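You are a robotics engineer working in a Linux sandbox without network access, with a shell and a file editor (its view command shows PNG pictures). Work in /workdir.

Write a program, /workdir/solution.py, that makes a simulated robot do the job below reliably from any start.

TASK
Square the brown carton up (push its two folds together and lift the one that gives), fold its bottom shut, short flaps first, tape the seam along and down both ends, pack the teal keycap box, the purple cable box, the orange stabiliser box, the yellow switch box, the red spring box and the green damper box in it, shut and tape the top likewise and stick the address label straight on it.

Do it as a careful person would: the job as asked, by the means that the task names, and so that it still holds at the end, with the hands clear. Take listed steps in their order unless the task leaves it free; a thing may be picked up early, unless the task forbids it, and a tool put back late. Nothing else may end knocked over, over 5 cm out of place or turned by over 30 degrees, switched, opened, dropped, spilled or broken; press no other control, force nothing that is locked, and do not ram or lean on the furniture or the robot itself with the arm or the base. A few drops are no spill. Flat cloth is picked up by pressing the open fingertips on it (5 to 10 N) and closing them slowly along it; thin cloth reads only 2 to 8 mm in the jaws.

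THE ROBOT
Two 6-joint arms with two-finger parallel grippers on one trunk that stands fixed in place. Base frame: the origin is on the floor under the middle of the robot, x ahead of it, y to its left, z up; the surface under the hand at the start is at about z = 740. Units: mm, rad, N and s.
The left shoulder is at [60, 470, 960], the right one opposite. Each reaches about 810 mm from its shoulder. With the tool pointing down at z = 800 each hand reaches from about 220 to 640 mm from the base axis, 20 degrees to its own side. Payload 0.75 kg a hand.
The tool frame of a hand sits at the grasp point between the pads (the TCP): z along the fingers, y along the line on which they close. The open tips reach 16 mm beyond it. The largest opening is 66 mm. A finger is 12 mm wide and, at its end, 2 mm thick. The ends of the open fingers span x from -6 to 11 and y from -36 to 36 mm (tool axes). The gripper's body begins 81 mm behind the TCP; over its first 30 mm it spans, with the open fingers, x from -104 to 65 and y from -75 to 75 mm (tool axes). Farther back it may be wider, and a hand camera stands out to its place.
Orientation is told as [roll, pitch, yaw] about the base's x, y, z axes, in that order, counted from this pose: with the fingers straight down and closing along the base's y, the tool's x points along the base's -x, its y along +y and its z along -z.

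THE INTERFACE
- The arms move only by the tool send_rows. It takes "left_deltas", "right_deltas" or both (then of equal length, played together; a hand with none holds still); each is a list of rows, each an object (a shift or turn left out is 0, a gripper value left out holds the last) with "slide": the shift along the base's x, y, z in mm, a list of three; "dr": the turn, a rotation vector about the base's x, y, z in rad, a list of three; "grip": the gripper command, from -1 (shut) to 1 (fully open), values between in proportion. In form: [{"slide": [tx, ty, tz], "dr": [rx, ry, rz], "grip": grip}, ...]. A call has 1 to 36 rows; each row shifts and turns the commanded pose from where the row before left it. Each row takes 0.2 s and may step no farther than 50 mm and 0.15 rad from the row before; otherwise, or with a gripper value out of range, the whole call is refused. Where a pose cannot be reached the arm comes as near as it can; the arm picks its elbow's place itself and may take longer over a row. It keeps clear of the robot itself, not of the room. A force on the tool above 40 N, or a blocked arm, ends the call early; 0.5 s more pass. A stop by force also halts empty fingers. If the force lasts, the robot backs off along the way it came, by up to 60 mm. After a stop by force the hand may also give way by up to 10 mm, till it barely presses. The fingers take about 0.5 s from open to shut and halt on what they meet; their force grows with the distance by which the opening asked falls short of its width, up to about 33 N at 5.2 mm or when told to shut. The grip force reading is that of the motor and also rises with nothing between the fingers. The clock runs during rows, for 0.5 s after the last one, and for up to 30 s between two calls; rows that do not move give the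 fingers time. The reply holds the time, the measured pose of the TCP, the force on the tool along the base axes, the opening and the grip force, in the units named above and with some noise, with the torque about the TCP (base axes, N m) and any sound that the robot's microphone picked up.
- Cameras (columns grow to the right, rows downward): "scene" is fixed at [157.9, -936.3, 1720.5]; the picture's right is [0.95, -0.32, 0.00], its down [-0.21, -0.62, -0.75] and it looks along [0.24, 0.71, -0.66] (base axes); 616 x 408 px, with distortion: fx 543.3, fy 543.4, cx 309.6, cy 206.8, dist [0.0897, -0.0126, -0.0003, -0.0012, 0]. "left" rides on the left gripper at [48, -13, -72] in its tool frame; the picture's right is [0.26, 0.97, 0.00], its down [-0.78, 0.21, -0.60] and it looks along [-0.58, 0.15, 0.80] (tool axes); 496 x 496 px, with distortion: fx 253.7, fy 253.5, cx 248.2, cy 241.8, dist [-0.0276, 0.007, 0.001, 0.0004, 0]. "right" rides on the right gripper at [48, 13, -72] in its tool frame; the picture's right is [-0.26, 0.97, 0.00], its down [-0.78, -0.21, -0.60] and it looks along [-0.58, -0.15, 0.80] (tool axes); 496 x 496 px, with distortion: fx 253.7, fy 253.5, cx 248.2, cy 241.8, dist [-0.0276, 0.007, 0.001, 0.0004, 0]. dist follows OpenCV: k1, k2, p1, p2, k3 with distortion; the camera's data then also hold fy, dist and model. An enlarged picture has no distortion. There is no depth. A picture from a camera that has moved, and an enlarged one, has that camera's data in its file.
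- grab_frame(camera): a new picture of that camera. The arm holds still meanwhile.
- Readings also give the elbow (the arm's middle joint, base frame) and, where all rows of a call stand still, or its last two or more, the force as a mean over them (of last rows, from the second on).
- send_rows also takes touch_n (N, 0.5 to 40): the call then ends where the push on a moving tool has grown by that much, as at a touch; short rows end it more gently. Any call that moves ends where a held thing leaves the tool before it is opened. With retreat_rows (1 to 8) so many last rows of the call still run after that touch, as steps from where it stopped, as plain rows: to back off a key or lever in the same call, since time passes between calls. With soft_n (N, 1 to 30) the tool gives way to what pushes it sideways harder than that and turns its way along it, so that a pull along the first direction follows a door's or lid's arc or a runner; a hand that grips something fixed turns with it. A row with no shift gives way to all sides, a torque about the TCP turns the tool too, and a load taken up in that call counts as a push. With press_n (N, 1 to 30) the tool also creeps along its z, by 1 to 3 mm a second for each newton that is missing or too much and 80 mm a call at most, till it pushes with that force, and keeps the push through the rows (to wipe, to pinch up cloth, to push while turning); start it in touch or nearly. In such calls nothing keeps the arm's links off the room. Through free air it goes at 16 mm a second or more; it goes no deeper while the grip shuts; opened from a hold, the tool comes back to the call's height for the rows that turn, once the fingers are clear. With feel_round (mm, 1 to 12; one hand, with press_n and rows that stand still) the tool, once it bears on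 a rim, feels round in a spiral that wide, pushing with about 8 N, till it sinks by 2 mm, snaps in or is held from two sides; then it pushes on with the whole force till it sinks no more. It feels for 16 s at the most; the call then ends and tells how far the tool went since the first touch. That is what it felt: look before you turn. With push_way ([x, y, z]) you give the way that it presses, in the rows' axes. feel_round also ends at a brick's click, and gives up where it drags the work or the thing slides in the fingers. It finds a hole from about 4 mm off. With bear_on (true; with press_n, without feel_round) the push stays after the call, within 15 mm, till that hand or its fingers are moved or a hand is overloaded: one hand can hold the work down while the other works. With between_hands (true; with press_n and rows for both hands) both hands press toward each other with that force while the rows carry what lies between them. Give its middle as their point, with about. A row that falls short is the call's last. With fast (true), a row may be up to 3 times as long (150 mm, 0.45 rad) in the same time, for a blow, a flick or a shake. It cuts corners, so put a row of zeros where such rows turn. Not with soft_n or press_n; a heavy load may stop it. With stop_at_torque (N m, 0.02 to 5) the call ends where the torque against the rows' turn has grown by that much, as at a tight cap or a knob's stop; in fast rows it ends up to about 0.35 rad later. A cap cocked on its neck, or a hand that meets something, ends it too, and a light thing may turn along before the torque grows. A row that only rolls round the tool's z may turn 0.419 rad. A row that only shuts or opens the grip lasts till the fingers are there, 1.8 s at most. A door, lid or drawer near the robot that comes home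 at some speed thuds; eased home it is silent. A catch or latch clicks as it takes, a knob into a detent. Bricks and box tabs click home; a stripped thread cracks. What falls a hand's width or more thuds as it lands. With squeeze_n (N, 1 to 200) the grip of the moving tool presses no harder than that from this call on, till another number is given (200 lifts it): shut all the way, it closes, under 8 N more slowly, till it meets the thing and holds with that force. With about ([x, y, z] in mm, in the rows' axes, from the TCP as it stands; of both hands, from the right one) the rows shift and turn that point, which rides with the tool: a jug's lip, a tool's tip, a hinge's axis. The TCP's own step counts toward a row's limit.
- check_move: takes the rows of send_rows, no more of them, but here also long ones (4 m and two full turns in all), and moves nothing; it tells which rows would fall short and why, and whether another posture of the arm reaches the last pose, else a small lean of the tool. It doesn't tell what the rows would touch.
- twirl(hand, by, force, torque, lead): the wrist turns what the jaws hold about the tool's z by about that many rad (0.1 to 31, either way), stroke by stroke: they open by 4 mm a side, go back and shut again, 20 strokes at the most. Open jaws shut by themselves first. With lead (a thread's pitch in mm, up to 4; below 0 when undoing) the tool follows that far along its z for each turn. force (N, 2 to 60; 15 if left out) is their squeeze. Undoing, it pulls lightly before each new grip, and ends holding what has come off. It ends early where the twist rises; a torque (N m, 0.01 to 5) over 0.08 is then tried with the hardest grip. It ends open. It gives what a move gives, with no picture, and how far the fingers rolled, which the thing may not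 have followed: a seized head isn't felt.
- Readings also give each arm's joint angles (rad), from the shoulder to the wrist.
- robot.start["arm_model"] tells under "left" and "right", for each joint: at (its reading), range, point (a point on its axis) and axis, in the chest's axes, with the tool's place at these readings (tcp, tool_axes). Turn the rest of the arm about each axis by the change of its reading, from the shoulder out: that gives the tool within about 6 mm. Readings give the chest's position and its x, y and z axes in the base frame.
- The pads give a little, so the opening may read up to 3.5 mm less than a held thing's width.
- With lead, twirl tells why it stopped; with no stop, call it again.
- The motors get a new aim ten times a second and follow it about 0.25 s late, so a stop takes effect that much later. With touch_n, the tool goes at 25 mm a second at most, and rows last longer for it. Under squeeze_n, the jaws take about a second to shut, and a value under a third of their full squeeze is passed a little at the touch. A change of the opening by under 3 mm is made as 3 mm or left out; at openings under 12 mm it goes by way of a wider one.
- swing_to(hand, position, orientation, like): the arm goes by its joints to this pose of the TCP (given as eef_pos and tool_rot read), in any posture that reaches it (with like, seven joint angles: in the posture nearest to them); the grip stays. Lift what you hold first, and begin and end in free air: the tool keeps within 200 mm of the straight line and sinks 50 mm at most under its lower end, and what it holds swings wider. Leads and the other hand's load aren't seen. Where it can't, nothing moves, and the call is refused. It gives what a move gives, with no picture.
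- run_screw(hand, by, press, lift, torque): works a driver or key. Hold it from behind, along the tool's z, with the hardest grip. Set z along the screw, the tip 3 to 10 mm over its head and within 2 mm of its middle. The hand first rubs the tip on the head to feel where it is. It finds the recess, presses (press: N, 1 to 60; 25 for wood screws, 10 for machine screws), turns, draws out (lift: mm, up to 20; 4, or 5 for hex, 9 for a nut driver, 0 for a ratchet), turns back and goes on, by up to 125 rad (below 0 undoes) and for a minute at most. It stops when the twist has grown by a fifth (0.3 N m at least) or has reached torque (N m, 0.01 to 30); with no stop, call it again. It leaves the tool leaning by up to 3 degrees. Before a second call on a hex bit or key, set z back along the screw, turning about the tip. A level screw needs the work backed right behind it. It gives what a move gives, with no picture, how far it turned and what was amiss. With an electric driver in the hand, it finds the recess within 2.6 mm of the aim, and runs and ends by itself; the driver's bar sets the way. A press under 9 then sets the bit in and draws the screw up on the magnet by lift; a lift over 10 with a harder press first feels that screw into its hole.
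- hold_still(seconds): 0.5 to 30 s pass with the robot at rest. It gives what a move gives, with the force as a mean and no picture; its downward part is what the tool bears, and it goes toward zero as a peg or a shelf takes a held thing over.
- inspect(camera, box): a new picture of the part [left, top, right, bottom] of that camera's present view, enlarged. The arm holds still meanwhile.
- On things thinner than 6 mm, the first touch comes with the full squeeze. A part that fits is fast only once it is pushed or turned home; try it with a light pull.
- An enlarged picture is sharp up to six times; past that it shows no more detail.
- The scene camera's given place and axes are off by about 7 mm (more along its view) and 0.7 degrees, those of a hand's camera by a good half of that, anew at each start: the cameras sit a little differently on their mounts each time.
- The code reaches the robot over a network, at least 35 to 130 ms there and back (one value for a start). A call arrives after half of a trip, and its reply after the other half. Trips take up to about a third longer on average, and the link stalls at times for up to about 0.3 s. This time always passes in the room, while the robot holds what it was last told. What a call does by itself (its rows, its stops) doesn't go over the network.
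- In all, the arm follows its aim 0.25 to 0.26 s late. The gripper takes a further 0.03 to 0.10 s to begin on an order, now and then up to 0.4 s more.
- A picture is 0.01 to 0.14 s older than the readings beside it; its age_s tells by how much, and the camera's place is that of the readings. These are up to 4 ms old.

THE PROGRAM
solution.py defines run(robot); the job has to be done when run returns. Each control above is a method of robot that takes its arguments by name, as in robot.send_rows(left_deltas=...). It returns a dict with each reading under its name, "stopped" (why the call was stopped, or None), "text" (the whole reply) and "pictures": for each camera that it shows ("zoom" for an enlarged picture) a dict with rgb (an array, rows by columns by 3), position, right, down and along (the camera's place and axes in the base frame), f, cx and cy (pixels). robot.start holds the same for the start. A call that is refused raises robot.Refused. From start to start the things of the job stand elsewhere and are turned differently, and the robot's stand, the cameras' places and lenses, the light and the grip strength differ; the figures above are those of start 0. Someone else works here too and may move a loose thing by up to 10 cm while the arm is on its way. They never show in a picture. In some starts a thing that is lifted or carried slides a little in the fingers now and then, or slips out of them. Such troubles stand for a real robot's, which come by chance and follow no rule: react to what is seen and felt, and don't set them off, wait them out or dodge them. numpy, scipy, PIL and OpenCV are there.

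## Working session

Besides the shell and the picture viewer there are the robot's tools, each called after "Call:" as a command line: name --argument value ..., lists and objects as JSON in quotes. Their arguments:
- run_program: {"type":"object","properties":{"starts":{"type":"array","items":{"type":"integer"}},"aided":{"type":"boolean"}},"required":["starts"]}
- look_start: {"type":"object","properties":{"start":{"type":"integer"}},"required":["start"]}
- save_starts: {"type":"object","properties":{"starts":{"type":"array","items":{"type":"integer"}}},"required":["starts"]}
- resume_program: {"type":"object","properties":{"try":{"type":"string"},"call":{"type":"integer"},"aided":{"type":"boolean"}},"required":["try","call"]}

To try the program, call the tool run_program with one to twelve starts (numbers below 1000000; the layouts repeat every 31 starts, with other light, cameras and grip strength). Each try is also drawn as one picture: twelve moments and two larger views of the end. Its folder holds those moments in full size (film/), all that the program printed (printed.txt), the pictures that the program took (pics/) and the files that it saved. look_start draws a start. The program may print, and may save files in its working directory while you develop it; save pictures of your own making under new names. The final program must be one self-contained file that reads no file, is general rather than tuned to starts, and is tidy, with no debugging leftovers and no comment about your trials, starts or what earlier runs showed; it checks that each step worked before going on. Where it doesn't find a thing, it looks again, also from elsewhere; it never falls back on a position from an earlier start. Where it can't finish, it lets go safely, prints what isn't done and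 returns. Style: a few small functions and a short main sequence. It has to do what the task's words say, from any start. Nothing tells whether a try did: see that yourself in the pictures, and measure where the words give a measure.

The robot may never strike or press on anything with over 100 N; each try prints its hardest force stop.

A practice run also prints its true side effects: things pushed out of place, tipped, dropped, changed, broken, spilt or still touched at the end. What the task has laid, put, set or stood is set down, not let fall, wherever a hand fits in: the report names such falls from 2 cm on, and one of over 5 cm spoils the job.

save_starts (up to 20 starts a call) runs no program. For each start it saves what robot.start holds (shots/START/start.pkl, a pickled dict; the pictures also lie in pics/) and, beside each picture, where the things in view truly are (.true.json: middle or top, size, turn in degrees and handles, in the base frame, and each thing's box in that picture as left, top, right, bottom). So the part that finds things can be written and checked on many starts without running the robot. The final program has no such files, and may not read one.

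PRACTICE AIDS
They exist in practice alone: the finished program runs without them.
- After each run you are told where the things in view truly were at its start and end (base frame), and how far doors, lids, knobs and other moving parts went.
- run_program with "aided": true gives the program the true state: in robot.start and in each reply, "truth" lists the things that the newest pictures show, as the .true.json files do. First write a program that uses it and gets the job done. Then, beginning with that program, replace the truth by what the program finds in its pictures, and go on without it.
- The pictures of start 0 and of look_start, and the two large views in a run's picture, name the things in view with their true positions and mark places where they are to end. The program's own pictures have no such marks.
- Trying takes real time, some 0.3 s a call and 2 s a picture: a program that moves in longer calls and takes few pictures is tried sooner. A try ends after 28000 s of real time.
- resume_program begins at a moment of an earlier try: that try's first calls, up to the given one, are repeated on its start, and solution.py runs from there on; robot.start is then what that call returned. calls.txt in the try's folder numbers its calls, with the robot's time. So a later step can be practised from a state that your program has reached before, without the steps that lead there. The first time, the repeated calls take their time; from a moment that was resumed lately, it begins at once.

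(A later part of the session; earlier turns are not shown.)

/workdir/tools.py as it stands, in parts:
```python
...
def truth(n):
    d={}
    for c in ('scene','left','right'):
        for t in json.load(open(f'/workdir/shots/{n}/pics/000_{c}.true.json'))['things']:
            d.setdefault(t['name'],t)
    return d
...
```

```bash
cd /workdir; ls; cat core.py
```

```text
__pycache__
core.py
dev.py
dry.py
dv.py
kin.py
mm.py
pics
runs
shots
solution.py
start0
tmp
tools.py
import numpy as np
import cv2
from scipy.optimize import least_squares
from scipy.spatial.transform import Rotation

TABLE = 740.0
UP = np.array([0.0, 0.0, 1.0])
TIP = np.array([2.5, 0.0, 16.0])          # middle of the shut fingertips, tool axes
LIMITS = np.array([[-3.05, 3.05], [-1.81, 1.22], [0.04, 3.10], [-3.05, 3.05], [-1.83, 2.19], [-3.05, 3.05]])
STIFFNESS = np.array([157.0, 280, 400, 76, 330, 40]) * 1000          # N mm a radian
UPPER_ARM, FOREARM, HAND = np.array([59.55, 0.0, 300.0]), 300.0, 199.8


class Failed(Exception):
    """A step that did not work."""


# ---------------------------------------------------------------- geometry

def vec(*values):
    return np.array(values, float)


def unit(v):
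    return np.asarray(v, float) / np.linalg.norm(v)


def turn(v):
    return cv2.Rodrigues(np.asarray(v, float).reshape(3, 1))[0]


def turn_of(R):
    return Rotation.from_matrix(R).as_rotvec()


def about(axis, degrees):
    return turn(unit(axis) * np.radians(degrees))


def rot_y(a):
    c, s = np.cos(a), np.sin(a)
    return np.array([[c, 0, s], [0, 1, 0], [-s, 0, c]])


def rot_z(a):
    c, s = np.cos(a), np.sin(a)
    return np.array([[c, -s, 0], [s, c, 0], [0, 0, 1]])


def frame(R=np.eye(3), p=(0, 0, 0)):
    T = np.eye(4)
    T[:3, :3], T[:3, 3] = R, p
    return T


def inverse(T):
    return frame(T[:3, :3].T, -T[:3, :3].T @ T[:3, 3])


def apply(T, points):
    return np.asarray(points, float) @ T[:3, :3].T + T[:3, 3]


def shifted(T, v):
    return frame(T[:3, :3], T[:3, 3] + v)


def blend(A, B, t):
    return frame(turn(t * turn_of(B[:3, :3] @ A[:3, :3].T)) @ A[:3, :3], A[:3, 3] + t * (B[:3, 3] - A[:3, 3]))


def pointing(azimuth, dip, roll=0.0):
    """Tool axes: fingers toward azimuth, dip degrees below level; at roll 0 they close level, camera underneath."""
    return rot_z(np.radians(azimuth)) @ rot_y(np.radians(90 + dip)) @ rot_z(np.radians(roll))


def tip_at(point, R, offset=TIP):
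    return frame(R, np.asarray(point, float) - R @ offset)


# ---------------------------------------------------------------- the arms

class Arm:
    """One arm: its kinematics, how they err, and where it was last told to be."""

    def __init__(self, side, reading):
        self.side, self.sign = side, -1 if side == "left" else 1
        self.shoulder = vec(60, -470 * self.sign, 960)
        self.offsets = np.zeros(6)
        self.lag = np.zeros(6)
        self.point = TIP
        self.read(reading)
        self.anchor()

    def read(self, reading):
        self.q = np.array(reading[self.side + "_joint angles"])[[0, 1, 3, 4, 5, 6]]
        R = Rotation.from_euler("xyz", reading[self.side + "_tool_rot"]).as_matrix() @ np.diag([-1.0, 1, -1])
        self.told = frame(R, reading[self.side + "_eef_pos"])
        self.force = np.array(reading[self.side + "_contact_force"])
        self.gap = reading[self.side + "_finger_gap"]

    def anchor(self):
        """Take the present place as the one that was asked for; only right while nothing is pressed on."""
        self.goal, self.push, self.sent = self.q.copy(), np.zeros(3), self.q.copy()
        self.aim = self.forward(self.q + self.lag)

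    def forward(self, q):
        R = rot_z(self.sign * q[0]) @ rot_y(q[1])
        p = self.shoulder + R @ UPPER_ARM
        R = R @ rot_y(q[2])
        p = p + FOREARM * R[:, 2]
        R = R @ rot_z(self.sign * q[3]) @ rot_y(q[4]) @ rot_z(self.sign * q[5])
        return frame(R, p + HAND * R[:, 2])

    def solutions(self, T):
        """Joint angles for a pose, with the wrist bent either way."""
        d = T[:3, 3] - HAND * T[:3, 2] - self.shoulder
        upper, crank = np.linalg.norm(UPPER_ARM), np.arctan2(UPPER_ARM[0], UPPER_ARM[2])
        c = (d @ d - upper ** 2 - FOREARM ** 2) / (2 * upper * FOREARM)
        if abs(c) > 0.995:
            return []
        bend, waist = np.arccos(c), np.arctan2(d[1], d[0])
        lean = np.arctan2(np.hypot(d[0], d[1]), d[2]) - np.arctan2(FOREARM * np.sin(bend), upper + FOREARM * c)
        M = (rot_z(waist) @ rot_y(lean + bend)).T @ T[:3, :3]
        return [vec(self.sign * waist, lean - crank, bend + crank, self.sign * np.arctan2(f * M[1, 2], f * M[0, 2]),
                    f * np.arccos(np.clip(M[2, 2], -1, 1)), self.sign * np.arctan2(f * M[2, 1], -f * M[2, 0]))
                for f in (1, -1)]

    def error(self, q):
        return self.offsets

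    def true(self, q=None):
        q = self.q if q is None else q
        return self.forward(q + self.error(q))

    def joints(self, T, near=None):
        """Readings at which the tool truly is at T: nearest to near, else with the wrist least twisted. None if out of reach."""
        found = [q - self.error(q - self.error(q)) for q in self.solutions(T)]
        if near is not None and found:
            for q in found:
                q[[3, 5]] += 2 * np.pi * np.round((near - q)[[3, 5]] / (2 * np.pi))
            found = [min(found, key=lambda q: np.abs(q - near).sum())]
        found = [q for q in found if (q > LIMITS[:, 0]).all() and (q < LIMITS[:, 1]).all()]
        return min(found, key=lambda q: abs(q[3]) + 0.5 * abs(q[5]), default=None)

    def friction(self, q):
        """How far each joint trails its command; the shoulder's share grows with the weight it holds out."""
        out = np.hypot(*(self.forward(q)[:2, 3] - self.shoulder[:2] - 0.6 * HAND * self.forward(q)[:2, 2]))
        return vec(0.003, 0.003 + 4.8e-5 * out, 0.003, 0.004, 0.005, 0.003)

    def give(self, q, push):
        """How far the soft joints yield when the working point pushes with this force."""
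        if not push.any():
            return np.zeros(6)
        moved = np.array([apply(self.forward(q + d), self.point) for d in 1e-4 * np.eye(6)])
        return (moved - apply(self.forward(q), self.point)) @ push / 1e-4 / STIFFNESS

    def row(self, state):
        """The row that brings the joints to state[:6] and the push to state[6:], with their trailing made up for."""
        self.goal, self.push = state[:6], state[6:]
        q, limit = self.goal + self.give(self.goal, self.push), self.friction(self.goal)
        self.lag = np.clip(self.lag + 10 * (q - self.sent), -limit, limit)
        aim, last = self.forward(np.clip(q + self.lag, *LIMITS.T)), self.aim
        slide, dr = aim[:3, 3] - last[:3, 3], turn_of(aim[:3, :3] @ last[:3, :3].T)
        slide, dr = slide * min(1, 49 / max(np.linalg.norm(slide), 1e-9)), dr * min(1, 0.148 / max(np.linalg.norm(dr), 1e-9))
        self.sent, self.aim = q, frame(turn(dr) @ last[:3, :3], last[:3, 3] + slide)
        return {"slide": slide.tolist(), "dr": dr.tolist()}

    def line(self, poses, step=20.0, start=None):
        """States along straight lines through the poses, one for each row. A pose may come as (pose, push)."""
        state = np.r_[self.goal, self.push] if start is None else start
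        q, pushed, path = state[:6], state[6:], []
        last = self.true(q)
        for pose in poses:
            T, push = (pose[0], np.asarray(pose[1], float)) if isinstance(pose, tuple) else (pose, np.zeros(3))
            n = int(max(np.linalg.norm(T[:3, 3] - last[:3, 3]) / step, np.linalg.norm(push - pushed) / step,
                        np.linalg.norm(turn_of(T[:3, :3] @ last[:3, :3].T)) / min(0.11, step / 150))) + 1
            for t in np.arange(1, n + 1) / n:
                q = self.joints(blend(last, T, t), q)
                if q is None:
                    raise Failed(f"the {self.side} arm cannot reach {np.round(T[:3, 3])}")
                path.append(np.r_[q, pushed + t * (push - pushed)])
            last, pushed = T, push
        return path

    def swing(self, T, start=None):
        """Joint angles on the way to a pose, each joint turning evenly."""
        a, b = self.goal if start is None else start[:6], self.joints(T)
        if b is None:
            raise Failed(f"the {self.side} arm cannot reach {np.round(T[:3, 3])}")
        poses = [self.forward(a + (b - a) * t) for t in np.linspace(0, 1, 9)]
        n = int(8 * max(max(np.linalg.norm(A[:3, 3] - B[:3, 3]) / 34, np.linalg.norm(turn_of(A[:3, :3] @ B[:3, :3].T)) / 0.115)
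                        for A, B in zip(poses, poses[1:])))
        n = max(n, int(np.abs(b - a).max() / 0.13)) + 1
        return [np.r_[a + (b - a) * (i + 1) / n, 0, 0, 0] for i in range(n)]


class Rig:
    """The robot with its two arms."""

    def __init__(self, robot):
        self.robot = robot
        self.left, self.right = Arm("left", robot.start), Arm("right", robot.start)
        self.arms = (self.left, self.right)
        self.reply = robot.start

    def send(self, rows, **options):
        self.reply = self.robot.send_rows(**{arm.side + "_deltas": r for arm, r in rows.items()}, **options)
        for arm in self.arms:
            arm.read(self.reply)
        cut = self.reply["stopped"] or "out of reach" in self.reply["text"]
        if cut:
            for arm in rows:
                arm.lag[:] = 0
                arm.anchor()
        return not cut

    def play(self, paths, grips=None, free=False, **options):
        """Play joint paths together, the shorter one slowed down. False if the motion was cut short."""
        n = max(map(len, paths.values()))
        for arm, path in paths.items():
            knots = np.array([np.r_[arm.goal, arm.push]] + list(path))
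            paths[arm] = np.array([np.interp(np.arange(1, n + 1) * len(path) / n, np.arange(len(knots)), k) for k in knots.T]).T
        for i in range(0, n, 36):
            rows = {arm: [arm.row(q) for q in path[i:i + 36]] for arm, path in paths.items()}
            for arm, grip in (grips or {}).items():
                rows[arm][0]["grip"] = grip
            if not self.send(rows, **options):
                return False
        if free:
            for arm in paths:
                arm.anchor()
        return True

    def go(self, arm, *poses, step=20.0, **options):
        return self.play({arm: arm.line(poses, step)}, **options)

    def swing(self, arm, T, grip=None):
        return self.play({arm: arm.swing(T)}, None if grip is None else {arm: grip}, free=True)

    def settle(self, arm, T):
        """Take up what is left of the way to T, in free air."""
        arm.anchor()
        return self.go(arm, T, free=True)

    def grip(self, arm, value, **options):
        self.send({arm: [{"grip": value}]}, **options)
        return arm.gap
```

```bash
cd /workdir; cat dv.py; cat dry.py; cat solution.py; cat mm.py; cat tools.py
```

```text
"""development helpers: logging, resuming, pictures"""
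import pickle, glob, copy, os
from core import *
from dev import project, rays, onplane
np.set_printoptions(precision=2,suppress=True,linewidth=200)
D=np.radians
class Dev(Rig):
    quiet=False
    def __init__(s,robot,src=None):
        s.log={}
        if src:
            s.robot=robot
            log=pickle.load(open(glob.glob('/workdir/runs/'+src+'*')[0]+'/log.pkl','rb')); now=robot.start.get('time')
            t=max(k for k in log if k<=now+.01) if now is not None else max(log)
            s.left,s.right,s.mem=pickle.loads(log[t]); s.arms=(s.left,s.right); s.log={k:v for k,v in log.items() if k<=t}; print('resumed at',t,now); s.reply=robot.start
            for a in s.arms:
                if not hasattr(a,'push'): a.push=np.zeros(3); a.sent=a.goal.copy(); a.point=TIP
        else:
            super().__init__(robot); s.mem={'scene':{k:v for k,v in robot.start['pictures']['scene'].items() if k!='rgb'}}
        s.truth=robot.start.get('truth')
    def save(s):
        s.log[s.reply['time']]=pickle.dumps((s.left,s.right,s.mem)); pickle.dump(s.log,open('log.pkl','wb'))
    def send(s,rows,**o):
        ok=super().send(rows,**o)
        for l in s.reply['text'].split('\n'):
            if l and not l.startswith(('left_','right_','time','chest','left joints','right joints','stops so')): print('   >>',l[:110])
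        s.save(); return ok
    def play(s,paths,grips=None,free=False,**o):
        want={a:a.true(p[-1][:6]) for a,p in paths.items()}
        ok=super().play(paths,grips,free,**o); s.save()
        if not s.quiet:
            for a in paths: s.show(a,want[a])
        return ok
    def show(s,a,W=None):
        T=a.true(); W=a.true(a.goal) if W is None else W
        print(f"t{s.reply['time']} {a.side[0]} tip",apply(T,TIP).round(0),'err',(apply(T,TIP)-apply(W,TIP)).round(0),'F',a.force.round(0),'gap',a.gap)
    def pic(s,c,tag=None):
        r=s.robot.grab_frame(camera=c); return s._got(r,c,tag)
    def _got(s,r,c,tag):
        p=r['pictures'][c]; s.truth=r.get('truth')
        if tag: pickle.dump(dict(pic=p,q={a.side:a.q for a in s.arms},truth=s.truth),open(tag+'.pkl','wb'))
        return p
    def zoom(s,c,box,tag=None): return s._got(s.robot.inspect(camera=c,box=[int(b) for b in box]),'zoom',tag)
    def around(s,X,r,tag=None):
        p=s.mem['scene']; u=project(p,X); k=r*p['f']/((np.array(X)-p['position'])@p['along'])
        return s.zoom('scene',[max(0,u[0]-1.5*k),max(0,u[1]-k),min(615,u[0]+1.5*k),min(407,u[1]+k)],tag)
    def thing(s,name): return next((t for t in s.truth or [] if t['name']==name),None)
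    def state(s,names=('brown carton',)):
        o=[]
        for t in s.truth or []:
            if 'now' in t: o.append(''.join(w[0] for w in t['name'].split()[2:])+'=%d'%t['now'])
            elif t['name'] in names: o.append(f"{t['name'].split()[-1]} {[int(v) for v in t['centre']]} yaw {t.get('yaw')} tilt {t.get('tilt')}")
        print('    ',' '.join(sorted(o)))
    def wait(s,t): s.robot.hold_still(seconds=t)
GUN_C=np.array([141.5,-50.5,0])   # roller centre in the truth frame of the gun
def gunpose(t,guess):
    """frame at the roller's centre from a truth entry"""
    def res(v):
        Q=turn(v)@guess
        return np.r_[Q@[-93.4,-17,0]-(np.array(t['handles'][0])-t['centre']),
                     (np.degrees(np.arccos(abs(Q[2,2])))-min(t['tilt'],180-t['tilt']))*1.5,
                     1.5*np.hypot(*Q[:2,0])*((np.degrees(np.arctan2(Q[1,0],Q[0,0]))-t['yaw']+180)%360-180),v*3]
    Q=turn(least_squares(res,np.zeros(3)).x)@guess
    return frame(Q,np.array(t['centre'])+Q@GUN_C)
def gun_axes(az,a):
    """gun upright, drawn toward azimuth az, handle leaning a degrees that way"""
    return rot_z(D(az+90))@about([1,0,0],a)@rot_y(D(90))
H60=pointing(0,90).T@rot_y(D(60))
def gun_now(b,arm,show=True):
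    t=b.thing('blue tape gun')
    if not t: return None
    G=gunpose(t,arm.true()[:3,:3]@H60); H=inverse(arm.true())@G
    if show: print('   roller',G[:3,3].round(0),'in tool',H[:3,3].round(0),np.degrees(turn_of(H[:3,:3]@H60.T)).round(0))
    return H
"""kinematic dry run of solution.py: python3 dry.py [start]"""
import sys,os,runpy,json
sys.path.insert(0,'/workdir')
from dv import *
import tools
class Fake:
    class Refused(Exception): pass
    def __init__(s,n):
        s.start=tools.load(n); s.start['truth']=list(tools.truth(n).values()); s.t=0; s.rig=None; s.gap={'left':66,'right':66}
    def reply(s):
        r=dict(s.start); r['time']=s.t; r['text']=''
        for a in s.rig.arms:
            T=a.forward(a.goal); r[a.side+'_eef_pos']=T[:3,3]; r[a.side+'_tool_rot']=Rotation.from_matrix(T[:3,:3]@np.diag([-1,1,-1])).as_euler('xyz')
            r[a.side+'_joint angles']=np.insert(a.goal,2,0); r[a.side+'_finger_gap']=s.gap[a.side]
        r['pictures']=dict(s.start['pictures'],zoom=s.start['pictures']['scene']); return r
    def send_rows(s,**k):
        for h in s.gap:
            for row in k.get(h+'_deltas',[]):
                if 'grip' in row: s.gap[h]=33*(row['grip']+1)
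        s.t=round(s.t+.5+.2*len(k.get('left_deltas') or k.get('right_deltas')),1); return s.reply()
    def grab_frame(s,**k): return s.reply()
    inspect=hold_still=grab_frame
f=Fake(int(sys.argv[1]) if len(sys.argv)>1 else 0)
init=Dev.__init__
def patched(s,robot,src=None):
    if src: robot.start['time']=float(os.environ.get('T',1e9))
    init(s,robot,src); f.rig=s; s.quiet=not os.environ.get('V'); s.state=lambda *a:None
    if src: f.t=max(s.log)
Dev.__init__=patched
os.chdir('/workdir/tmp'); runpy.run_path('/workdir/solution.py')['run'](f); print('dry ok',f.t)
import sys; sys.path.insert(0,'/workdir')
from dv import *
def run(robot):
    b=Dev(robot,'011'); L,R=b.arms; b.quiet=True
    b.pic('scene'); c=b.thing('brown carton'); C=frame(about(UP,c['yaw']+90),[*c['centre'][:2],0])
    Q=C[:3,:3]; Y=Q[:,1]
    P=lambda y,z,x=0: apply(C,[x,y,z])
    RL=lambda d: Q@pointing(-90,d,-90); RR=lambda d: Q@pointing(90,d,90)
    def ang():
        b.pic('scene'); b.state(); return (b.thing('brown carton left wall') or b.thing('brown carton right wall') or {'now':0})['now']
    zl,zr=741,748
    b.play({L:L.swing(tip_at(P(130,790),RL(55))),R:R.swing(tip_at(P(-290,790),RR(55)))},free=True)
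    b.play({L:L.line([(tip_at(P(130,zl),RL(55)),[0,0,-6])],10),R:R.line([(tip_at(P(-290,741),RR(55)),[0,0,-3])],10)}); b.show(R)
    z0=apply(R.true(),TIP)[2]
    b.play({R:R.line([tip_at(P(-290,z0+7),RR(55))],4)}); b.show(R)
    zr=z0+7
    b.play({L:L.line([(tip_at(P(117,zl),RL(55)),-8*Y-6*UP)],4),R:R.line([(tip_at(P(-279,zr),RR(55)),8*Y)],4)}); b.show(R)
    def arc(t): return P(-115-160*np.cos(D(t))-3,zr-5+160*np.sin(D(t)))
    def dg(t): return unit(P(115,743)-arc(t))
    def step(t,f,dl): b.play({L:L.line([(tip_at(P(117,zl),RL(dl)),-f*Y-(4+f/5)*UP)],6),R:R.line([(tip_at(arc(t),RR(55)),f*dg(t))],6)}); b.show(R); ang()
    for t,f,dl in ((10,10,55),(14,22,55),(30,12,55),(50,5,50),(75,4,45)): step(t,f,dl)
    g=30
    def V(t,f,d): 
        off=vec(2.5,0,16-g/2/np.tan(D(t/2))); R.point=off
        return (tip_at(P(-115-160*np.cos(D(t)),743+160*np.sin(D(t)))-3*dg(t),RR(d),off),f)
    b.play({R:R.line([V(80,4*dg(80),45)],6)},{R:g/33-1}); b.show(R); ang()
    b.play({R:R.line([V(95,3*Y-12*UP,52)],6)}); b.show(R); ang()
    b.play({L:L.line([tip_at(P(150,760),RL(45)),tip_at(P(330,860),RL(60))],20)}); ang()
    for t,f in ((110,10),(125,7),(140,6)):
        b.play({R:R.line([V(t,2*Y-f*UP,55)],6)}); b.show(R); ang()
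    b.wait(3)
    b.play({R:R.line([V(t,-1*UP,55) for t in (125,110,95,80)],8)}); ang()
    b.go(R,shifted(R.true(),[0,-40,40])); ang(); b.wait(10); ang()
import sys,glob
from tools import *
run=sorted(glob.glob('/workdir/runs/*'))[-1] if len(sys.argv)<2 or sys.argv[1]=='-' else glob.glob('/workdir/runs/'+sys.argv[1]+'*')[0]
f=[x for x in sorted(glob.glob(run+'/pics/*.png')) if '/000_' not in x]
if len(sys.argv)>2: f=eval('f['+sys.argv[2]+']') if ':' in sys.argv[2] else [f[int(i)] for i in sys.argv[2].split(',')]
cols=int(sys.argv[3]) if len(sys.argv)>3 else 3
print(run,[x.split('/')[-1][:-4] for x in f])
montage(f,cols,'/workdir/tmp/m.png',float(sys.argv[4]) if len(sys.argv)>4 else 0.8)
import pickle, json, numpy as np, cv2
from PIL import Image
def load(n): return pickle.load(open(f'/workdir/shots/{n}/start.pkl','rb'))
def truth(n):
    d={}
    for c in ('scene','left','right'):
        for t in json.load(open(f'/workdir/shots/{n}/pics/000_{c}.true.json'))['things']:
            d.setdefault(t['name'],t)
    return d
def montage(ims,cols,path,scale=1.0):
    ims=[np.asarray(Image.open(i).convert('RGB')) if isinstance(i,str) else i for i in ims]
    h=max(i.shape[0] for i in ims); w=max(i.shape[1] for i in ims)
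    rows=(len(ims)+cols-1)//cols
    M=np.zeros((rows*h,cols*w,3),np.uint8)
    for k,i in enumerate(ims): M[k//cols*h:k//cols*h+i.shape[0],k%cols*w:k%cols*w+i.shape[1]]=i
    if scale!=1: M=cv2.resize(M,None,fx=scale,fy=scale,interpolation=cv2.INTER_AREA if scale<1 else cv2.INTER_CUBIC)
    Image.fromarray(M).save(path)
```

View /workdir/start0/pics/000_scene.png

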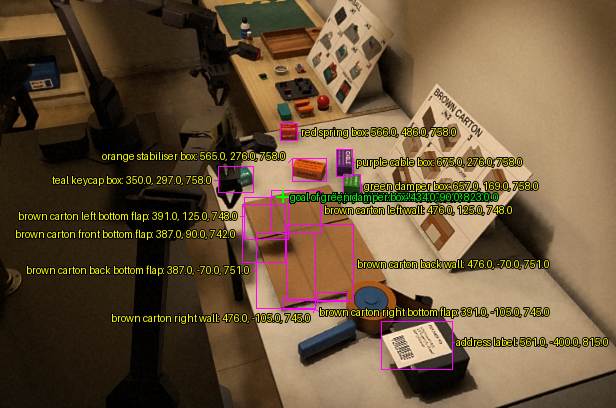

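```bash
cd /workdir; cat dev.py; python3 -c "
from tools import *
for k,t in truth(0).items(): print({a:b for a,b in t.items() if a!='box'})
"; ls runs
```

```text
import numpy as np, cv2, pickle, time
from scipy.spatial.transform import Rotation as Rot
np.set_printoptions(precision=2,suppress=True,linewidth=200)
R0=np.diag([-1.,1,-1])
def rpy(r,p,y): return Rot.from_euler('xyz',[r,p,y]).as_matrix()@R0
def rv(v): return Rot.from_rotvec(v).as_matrix()
def logR(R): return Rot.from_matrix(R).as_rotvec()
def unit(v): v=np.asarray(v,float); return v/np.linalg.norm(v)
def axes(z,y):
    z=unit(z); y=np.asarray(y,float); y=unit(y-z*(y@z)); return np.column_stack([np.cross(y,z),y,z])
D=np.radians
class Bot:
    def __init__(s,robot,src=None):
        s.r=robot; s.last=robot.start; s.cmd={}; s.n=0
        s.log={}
        if src:
            import glob
            log=pickle.load(open(glob.glob('/workdir/runs/'+src+'*')[0]+'/log.pkl','rb')); t=max(k for k in log if k<=robot.start.get('time',1e9)+.01)
            s.cmd,s.last=log[t]; s.cmd=dict(s.cmd); s.log={k:v for k,v in log.items() if k<=t}; print('resumed at',t)
        else:
            for h in ('left','right'): s.cmd[h]=s.pose(h)
    def save(s):
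        s.log[s.last['time']]=(dict(s.cmd),{k:v for k,v in s.last.items() if k not in('pictures','truth')}); pickle.dump(s.log,open('log.pkl','wb'))
    def pose(s,h): return np.array(s.last[h+'_eef_pos']), rpy(*s.last[h+'_tool_rot'])
    def force(s,h): return np.array(s.last[h+'_contact_force'])
    def rows(s,h,path,step,turn,n=None):
        p,R=s.cmd[h]; out=[]
        for w in path:
            q,Q=np.array(w[0],float),w[1]
            if Q is None: Q=R
            d=q-p; a=logR(Q@R.T)
            k=n or max(1,int(np.ceil(max(np.linalg.norm(d)/step,np.linalg.norm(a)/turn))))
            for i in range(k):
                row={'slide':list(d/k),'dr':list(a/k)}
                if len(w)>2 and w[2] is not None: row['grip']=w[2]
                out.append(row)
            p,R=q,Q
        return out
    def send(s,rows,**kw):
        n=max(len(v) for v in rows.values())
        rows={h:v+[{}]*(n-len(v)) for h,v in rows.items()}
        for i in range(0,n,36):
            s.last=s.r.send_rows(**{h+'_deltas':v[i:i+36] for h,v in rows.items()},**kw)
            if s.last['stopped']:
                print('STOP',s.last['stopped'][:70])
                for h in rows: s.cmd[h]=s.pose(h)
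                s.save(); return False
            for h,v in rows.items():
                p,R=s.cmd[h]
                for row in v[i:i+36]:
                    p=p+np.array(row.get('slide',[0,0,0])); R=rv(row.get('dr',[0,0,0]))@R
                s.cmd[h]=(p,R)
                if h+' hand out of reach' in s.last['text']: s.cmd[h]=s.pose(h)
            s.save()
        return True
    def go(s,h,p,R=None,g=None,step=30,turn=.12,**kw):
        ok=s.send({h:s.rows(h,[(p,R,g)],step,turn)},**kw); s.show(h); return ok
    def path(s,h,path,step=30,turn=.12,**kw):
        ok=s.send({h:s.rows(h,path,step,turn)},**kw); s.show(h); return ok
    def both(s,L,Rr,step=30,turn=.12,**kw):
        rows={'left':[],'right':[]}; keep=dict(s.cmd)
        for a,b in zip(L,Rr):
            n=max(len(s.rows('left',[a],step,turn)),len(s.rows('right',[b],step,turn)))
            for h,w in (('left',a),('right',b)):
                rows[h]+=s.rows(h,[w],step,turn,n); s.cmd[h]=(np.array(w[0],float),w[1] if w[1] is not None else s.cmd[h][1])
        s.cmd=keep
        ok=s.send(rows,**kw); s.show('left'); s.show('right'); return ok
    def grip(s,h,g,**kw):
        ok=s.send({h:[{'grip':g}]},**kw); print(h,'gap',s.last[h+'_finger_gap'],s.last[h+'_gripper_force']); return ok
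    def show(s,h):
        p,R=s.pose(h); c,C=s.cmd[h]
        print(f"t{s.last['time']} {h[0]} p",p,'err',p-c,np.degrees(logR(R@C.T)).round(1),'F',s.force(h),'gap',s.last[h+'_finger_gap'],'q',np.array(s.last[h+'_joint angles'])[[0,1,3,4,5,6]])
        for l in s.last['text'].split('\n'):
            if not l.startswith(('left_','right_','time','chest','left joints','right joints','stopped')): print('   >>',l)
    def pic(s,c,tag=None):
        r=s.r.grab_frame(camera=c); p=r['pictures'][c]; s.truth=r.get('truth')
        if tag: pickle.dump(dict(pic=p,last=s.last,truth=s.truth),open(tag+'.pkl','wb'))
        return p
    def zoom(s,c,box,tag=None):
        r=s.r.inspect(camera=c,box=[int(b) for b in box]); p=r['pictures']['zoom']; s.truth=r.get('truth')
        if tag: pickle.dump(dict(pic=p,last=s.last,truth=s.truth),open(tag+'.pkl','wb'))
        return p
    def state(s,names=('brown carton',)):
        o=[]
        for t in s.truth or []:
            if 'now' in t: o.append(''.join(w[0] for w in t['name'].split()[2:])+'=%d'%t['now'])
            elif t['name'] in names: o.append(f"{t['name']} {t.get('centre')} yaw {t.get('yaw')} tilt {t.get('tilt')}")
        print('    ',' '.join(sorted(o)))
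def project(p,X):
    X=np.asarray(X,float); C=np.array([p['right'],p['down'],p['along']])
    x=(X-p['position'])@C.T; u=x[...,:2]/x[...,2:]
    if 'dist' in p:
        k1,k2,p1,p2,k3=p['dist']; r2=(u**2).sum(-1); a,b=u[...,0],u[...,1]; d=1+k1*r2+k2*r2**2
        u=np.stack([a*d+2*p1*a*b+p2*(r2+2*a*a),b*d+p1*(r2+2*b*b)+2*p2*a*b],-1)
    return u*[p['f'],p.get('fy',p['f'])]+[p['cx'],p['cy']]
def rays(p,uv):
    uv=np.asarray(uv,float).reshape(-1,1,2); K=np.array([[p['f'],0,p['cx']],[0,p.get('fy',p['f']),p['cy']],[0,0,1]])
    u=cv2.undistortPoints(uv,K,np.array(p.get('dist',np.zeros(5)))).reshape(-1,2)
    return np.c_[u,np.ones(len(u))]@np.array([p['right'],p['down'],p['along']])
def onplane(p,uv,z):
    d=rays(p,uv); return p['position']+d*((z-p['position'][2])/d[:,2:])
def tool(az,el,roll=0):
    """fingers point toward azimuth az (deg), el deg below level; roll 0: closing line level, hand camera underneath"""
    a,e=D(az),D(el); z=np.array([np.cos(a)*np.cos(e),np.sin(a)*np.cos(e),-np.sin(e)]); y=np.array([-np.sin(a),np.cos(a),0])
    return axes(z,y)@rv([0,0,D(roll)])
def around(b,X,r,tag=None,c='scene'):
    p=b.r.start['pictures']['scene'] if 'scene' in b.r.start.get('pictures',{}) else None
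    if p is None:
        if not hasattr(b,'sc'): b.sc=b.pic('scene')
        p=b.sc
    u=project(p,X); k=r*p['f']/((np.array(X)-p['position'])@p['along'])
    return b.zoom('scene',[max(0,u[0]-1.5*k),max(0,u[1]-k),min(615,u[0]+1.5*k),min(407,u[1]+k)],tag)
Bot.around=around
{'name': 'brown carton', 'centre': [476.0, 90.0, 742.0], 'size': [230.0, 96.0, 4.0], 'yaw': -90.0, 'tilt': 0, 'foot_top_z': [740.0, 743.0]}
{'name': 'teal keycap box', 'centre': [350.0, 297.0, 758.0], 'size': [90.0, 45.0, 36.0], 'yaw': -171.0, 'tilt': 0, 'foot_top_z': [740.0, 776.0]}
{'name': 'brown carton inside', 'top': [434.0, 90.0, 823.0], 'size': [218.0, 148.0], 'yaw': -90.0}
{'name': 'purple cable box', 'centre': [675.0, 276.0, 758.0], 'size': [90.0, 45.0, 36.0], 'yaw': -111.0, 'tilt': 0, 'foot_top_z': [740.0, 776.0]}
{'name': 'orange stabiliser box', 'centre': [565.0, 276.0, 758.0], 'size': [90.0, 45.0, 36.0], 'yaw': -35.0, 'tilt': 0, 'foot_top_z': [740.0, 776.0]}
{'name': 'yellow switch box', 'centre': [327.0, 436.0, 758.0], 'size': [55.0, 45.0, 36.0], 'yaw': 48.0, 'tilt': 0, 'foot_top_z': [740.0, 776.0]}
{'name': 'red spring box', 'centre': [566.0, 486.0, 758.0], 'size': [55.0, 45.0, 36.0], 'yaw': 163.0, 'tilt': 0, 'foot_top_z': [740.0, 776.0]}
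{'name': 'green damper box', 'centre': [657.0, 169.0, 758.0], 'size': [55.0, 45.0, 36.0], 'yaw': -115.0, 'tilt': 0, 'foot_top_z': [740.0, 776.0]}
{'name': 'address label', 'centre': [561.0, -400.0, 815.0], 'size': [76.0, 114.0, 0.0], 'yaw': -90.0, 'tilt': 0, 'foot_top_z': [814.0, 816.0]}
{'name': 'brown carton back bottom flap', 'centre': [387.0, -70.0, 751.0], 'handles': [[355.0, -107.0, 751.0]], 'moves': 'turns', 'axis': [0.0, -1.0, 0.0], 'pivot': [428.0, -70.0, 751.0], 'now': 0.0, 'shut_open': [90.0, 0.0]}
{'name': 'brown carton front bottom flap', 'centre': [387.0, 90.0, 742.0], 'handles': [[355.0, 127.0, 742.0]], 'moves': 'turns', 'axis': [0.0, 1.0, 0.0], 'pivot': [428.0, 90.0, 742.0], 'now': 0.0, 'shut_open': [90.0, 0.0]}
{'name': 'brown carton left bottom flap', 'centre': [391.0, 125.0, 748.0], 'handles': [[359.0, 99.0, 749.0]], 'moves': 'turns', 'axis': [0.0, -1.0, 0.03], 'pivot': [432.0, 125.0, 748.0], 'now': 0.0, 'shut_open': [90.0, 0.0]}
{'name': 'brown carton right bottom flap', 'centre': [391.0, -105.0, 745.0], 'handles': [[359.0, -79.0, 744.0]], 'moves': 'turns', 'axis': [0.0, 1.0, -0.03], 'pivot': [432.0, -105.0, 745.0], 'now': -0.0, 'shut_open': [90.0, 0.0]}
{'name': 'brown carton back wall', 'centre': [476.0, -70.0, 751.0], 'moves': 'turns', 'axis': [-1.0, 0.0, 0.0], 'pivot': [476.0, -185.0, 749.0], 'now': 178.0, 'shut_open': [90.0, 0.0]}
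{'name': 'brown carton left wall', 'centre': [476.0, 125.0, 748.0], 'moves': 'turns', 'axis': [-1.0, 0.0, 0.0], 'pivot': [476.0, 45.0, 749.0], 'now': 2.0, 'shut_open': [90.0, 0.0]}
{'name': 'brown carton right wall', 'centre': [476.0, -105.0, 745.0], 'moves': 'turns', 'axis': [-1.0, 0.0, 0.0], 'pivot': [476.0, -25.0, 743.0], 'now': 2.0, 'shut_open': [90.0, 0.0]}
003_start0
004_start0
005_start0
006_start0
007_start0
008_start0
009_start0
010_start0
011_start0
012_start0
013_start0
014_start0
015_start0
016_start0
017_start0
018_start0
019_start0
020_start0
021_start0
022_start0
023_start0
024_start0
025_start0
026_start0
```

```bash
cd /workdir; sed -i 's/b.play({R:R.line(\[V(t,2\*Y-f\*UP,55)\],6)}); b.show(R); ang()/b.play({R:R.line([V(t,2*Y-f*UP,55 if t<130 else 48)],6)}); b.show(R); ang()/' solution.py; T=9.2 python3 dry.py | tail -3
```

```text
t35.8 r tip [476.  69. 870.] err [0. 0. 0.] F [-1.  1. -0.] gap 30.0
t37.7 r tip [476.  99. 844.] err [0. 0. 0.] F [-1.  1. -0.] gap 30.0
dry ok 43.3
```

Call:
resume_program --try "011_start0" --call 4 --aided true

```text
start 0: the program ran to its end; ended at 61 s after 34 calls; force stops 0; side effects: none; picture: runs/027_start0/film.png
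truly, at the start (base frame, mm): brown carton middle [476.0, 90.0, 742.0], turned -90.0 degrees; teal keycap box middle [350.0, 297.0, 758.0], turned -171.0 degrees; brown carton inside top [434.0, 90.0, 823.0], turned -90.0 degrees; purple cable box middle [675.0, 276.0, 758.0], turned -111.0 degrees; orange stabiliser box middle [565.0, 276.0, 758.0], turned -35.0 degrees; yellow switch box middle [327.0, 436.0, 758.0], turned 48.0 degrees; red spring box middle [566.0, 486.0, 758.0], turned 163.0 degrees; green damper box middle [657.0, 169.0, 758.0], turned -115.0 degrees; address label middle [561.0, -400.0, 815.0], turned -90.0 degrees; brown carton back bottom flap middle [387.0, -70.0, 751.0], turned to 0.0 degrees (shut 90.0, open 0.0); brown carton front bottom flap middle [387.0, 90.0, 742.0], turned to 0.0 degrees (shut 90.0, open 0.0); brown carton left bottom flap middle [391.0, 125.0, 748.0], turned to 0.0 degrees (shut 90.0, open 0.0); brown carton right bottom flap middle [391.0, -105.0, 745.0], turned to -0.0 degrees (shut 90.0, open 0.0); brown carton back wall middle [476.0, -70.0, 751.0], turned to 178.0 degrees (shut 90.0, open 0.0); brown carton left wall middle [476.0, 125.0, 748.0], turned to 2.0 degrees (shut 90.0, open 0.0); brown carton right wall middle [476.0, -105.0, 745.0], turned to 2.0 degrees (shut 90.0, open 0.0)
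truly, at the end (base frame, mm): brown carton middle [418.0, 70.0, 742.0], turned -90.0 degrees; teal keycap box middle [350.0, 297.0, 758.0], turned -171.0 degrees; brown carton inside top [376.0, 69.0, 823.0], turned -90.0 degrees; purple cable box middle [675.0, 276.0, 758.0], turned -111.0 degrees; orange stabiliser box middle [565.0, 276.0, 758.0], turned -35.0 degrees; yellow switch box middle [327.0, 436.0, 758.0], turned 48.0 degrees; red spring box middle [566.0, 486.0, 758.0], turned 163.0 degrees; green damper box middle [657.0, 169.0, 758.0], turned -115.0 degrees; address label middle [561.0, -400.0, 815.0], turned -90.0 degrees; brown carton back wall middle [419.0, -90.0, 751.0], turned to 178.0 degrees (shut 90.0, open 0.0); brown carton right wall middle [420.0, -126.0, 745.0], turned to 2.0 degrees (shut 90.0, open 0.0); brown carton back top flap middle [508.0, -90.0, 751.0], turned to 0.0 degrees (shut 90.0, open 0.0); brown carton back bottom flap middle [331.0, -91.0, 751.0], turned to 0.0 degrees (shut 90.0, open 0.0); brown carton right bottom flap middle [335.0, -126.0, 745.0], turned to 0.1 degrees (shut 90.0, open 0.0); blue tape gun middle [499.0, -270.0, 769.0], turned 7.0 degrees; palm cover middle [591.0, 615.0, 752.0], turned -95.0 degrees
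truly, parts that move: brown carton back bottom flap turns from 90 (shut) to 0 (open) degrees: 0 at the start, 0 to 0 on the way, 0 at the end; brown carton front bottom flap turns from 90 (shut) to 0 (open) degrees: 0 at the start, 0 to 0.1 on the way, 0.1 at the end; brown carton left bottom flap turns from 90 (shut) to 0 (open) degrees: 0 at the start, 0 to 0 on the way, 0 at the end; brown carton right bottom flap turns from 90 (shut) to 0 (open) degrees: -0 at the start, -0 to 0.1 on the way, 0.1 at the end; brown carton back wall turns from 90 (shut) to 0 (open) degrees: 178 at the start, 178 to 178 on the way, 178 at the end; brown carton left wall turns from 90 (shut) to 0 (open) degrees: 2 at the start, 2 to 2 on the way, 2 at the end; brown carton right wall turns from 90 (shut) to 0 (open) degrees: 2 at the start, 2 to 2 on the way, 2 at the end; brown carton left top flap turns from 90 (shut) to 0 (open) degrees: 0 at the start, 0 to 0 on the way, 0 at the end
resumed at 9.2 9.2
t13.7 r tip [ 411. -204.  747.] err [ 2. -1.  6.] F [-4. -4. 18.] gap 0.0
t15.1 r tip [ 411. -203.  758.] err [ 1. -0.  4.] F [ 6.  3. -6.] gap 0.0
t16.5 r tip [ 407. -187.  757.] err [-4.  5.  3.] F [-5. -6.  8.] gap 0.0
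t17.9 r tip [ 405. -180.  782.] err [-5.  9.  4.] F [-0. -1. -6.] gap 0.0
     bbf=0 bw=178 carton [424, 81, 742] yaw -92.0 tilt 0 lbf=0 ltf=0 lw=2 rbf=0
t19.1 r tip [ 400. -166.  796.] err [-11.  19.   8.] F [-1. -0. -5.] gap 0.0
     bbf=0 btf=0 bw=178 carton [419, 70, 742] yaw -90.0 tilt 0 lbf=0 ltf=0 lw=2 rbf=0
t21.4 r tip [ 406. -159.  832.] err [-6. 10.  2.] F [-1.  0. -5.] gap 0.0
     bbf=0 bw=178 carton [418, 70, 742] yaw -90.0 tilt 0 lbf=0 ltf=0 lw=2 rbf=0 rw=2
t24.2 r tip [ 410. -130.  872.] err [-3.  4. -0.] F [ 0.  0. -6.] gap 0.0
     bw=178 carton [418, 70, 742] yaw -90.0 tilt 0 ftf=0 lbf=0 ltf=0 lw=2 rbf=0 rw=2
t27.3 r tip [413. -71. 895.] err [-4.  1. -9.] F [-7. -6. -1.] gap 0.0
     bbf=0 bw=178 carton [418, 70, 742] yaw -90.0 tilt 0 ftf=0 lbf=0 ltf=0 lw=2 rw=2
t29.1 r tip [417. -45. 881.] err [-1.  0. -8.] F [2. 0. 3.] gap 30.0
     bbf=0 bw=178 carton [418, 70, 742] yaw -90.0 tilt 0 ftf=0 lbf=0 ltf=0 lw=2 rw=2
t31.2 r tip [412. -13. 863.] err [ -8.  -5. -31.] F [-7. -7.  0.] gap 30.0
     bbf=0 bw=178 carton [418, 70, 742] yaw -90.0 tilt 0 ftf=0 lbf=0 ltf=0 lw=2 rw=2
     bbf=0 btf=0 bw=178 carton [418, 70, 742] yaw -90.0 tilt 0 fbf=0 lw=2 rbf=0 rw=2
t36.7 r tip [416.  25. 856.] err [ -6.  -5. -31.] F [-7. -9.  0.] gap 30.0
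     bbf=0 bw=178 carton [418, 70, 742] yaw -90.0 tilt 0 fbf=0 ftf=0 lbf=0 ltf=0 lw=2
t38.8 r tip [419.  61. 840.] err [ -5.  -6. -30.] F [ -8. -11.   0.] gap 30.0
     btf=0 bw=178 carton [418, 70, 742] yaw -90.0 tilt 0 fbf=0 ftf=0 lbf=0 ltf=0 lw=2
t40.9 r tip [419.  90. 814.] err [ -6.  -6. -30.] F [-6. -7.  3.] gap 30.0
     btf=0 bw=178 carton [418, 70, 742] yaw -90.0 tilt 0 fbf=0 ftf=0 lbf=0 ltf=0 lw=2
     bbf=0 btf=0 bw=178 carton [418, 70, 742] yaw -90.0 tilt 0 ftf=0 lw=2 rbf=0 rw=2
     bbf=0 btf=0 bw=178 carton [418, 70, 742] yaw -90.0 tilt 0 rbf=0 rw=2
     bbf=0 btf=0 bw=178 carton [418, 70, 742] yaw -90.0 tilt 0 rbf=0 rw=2
```

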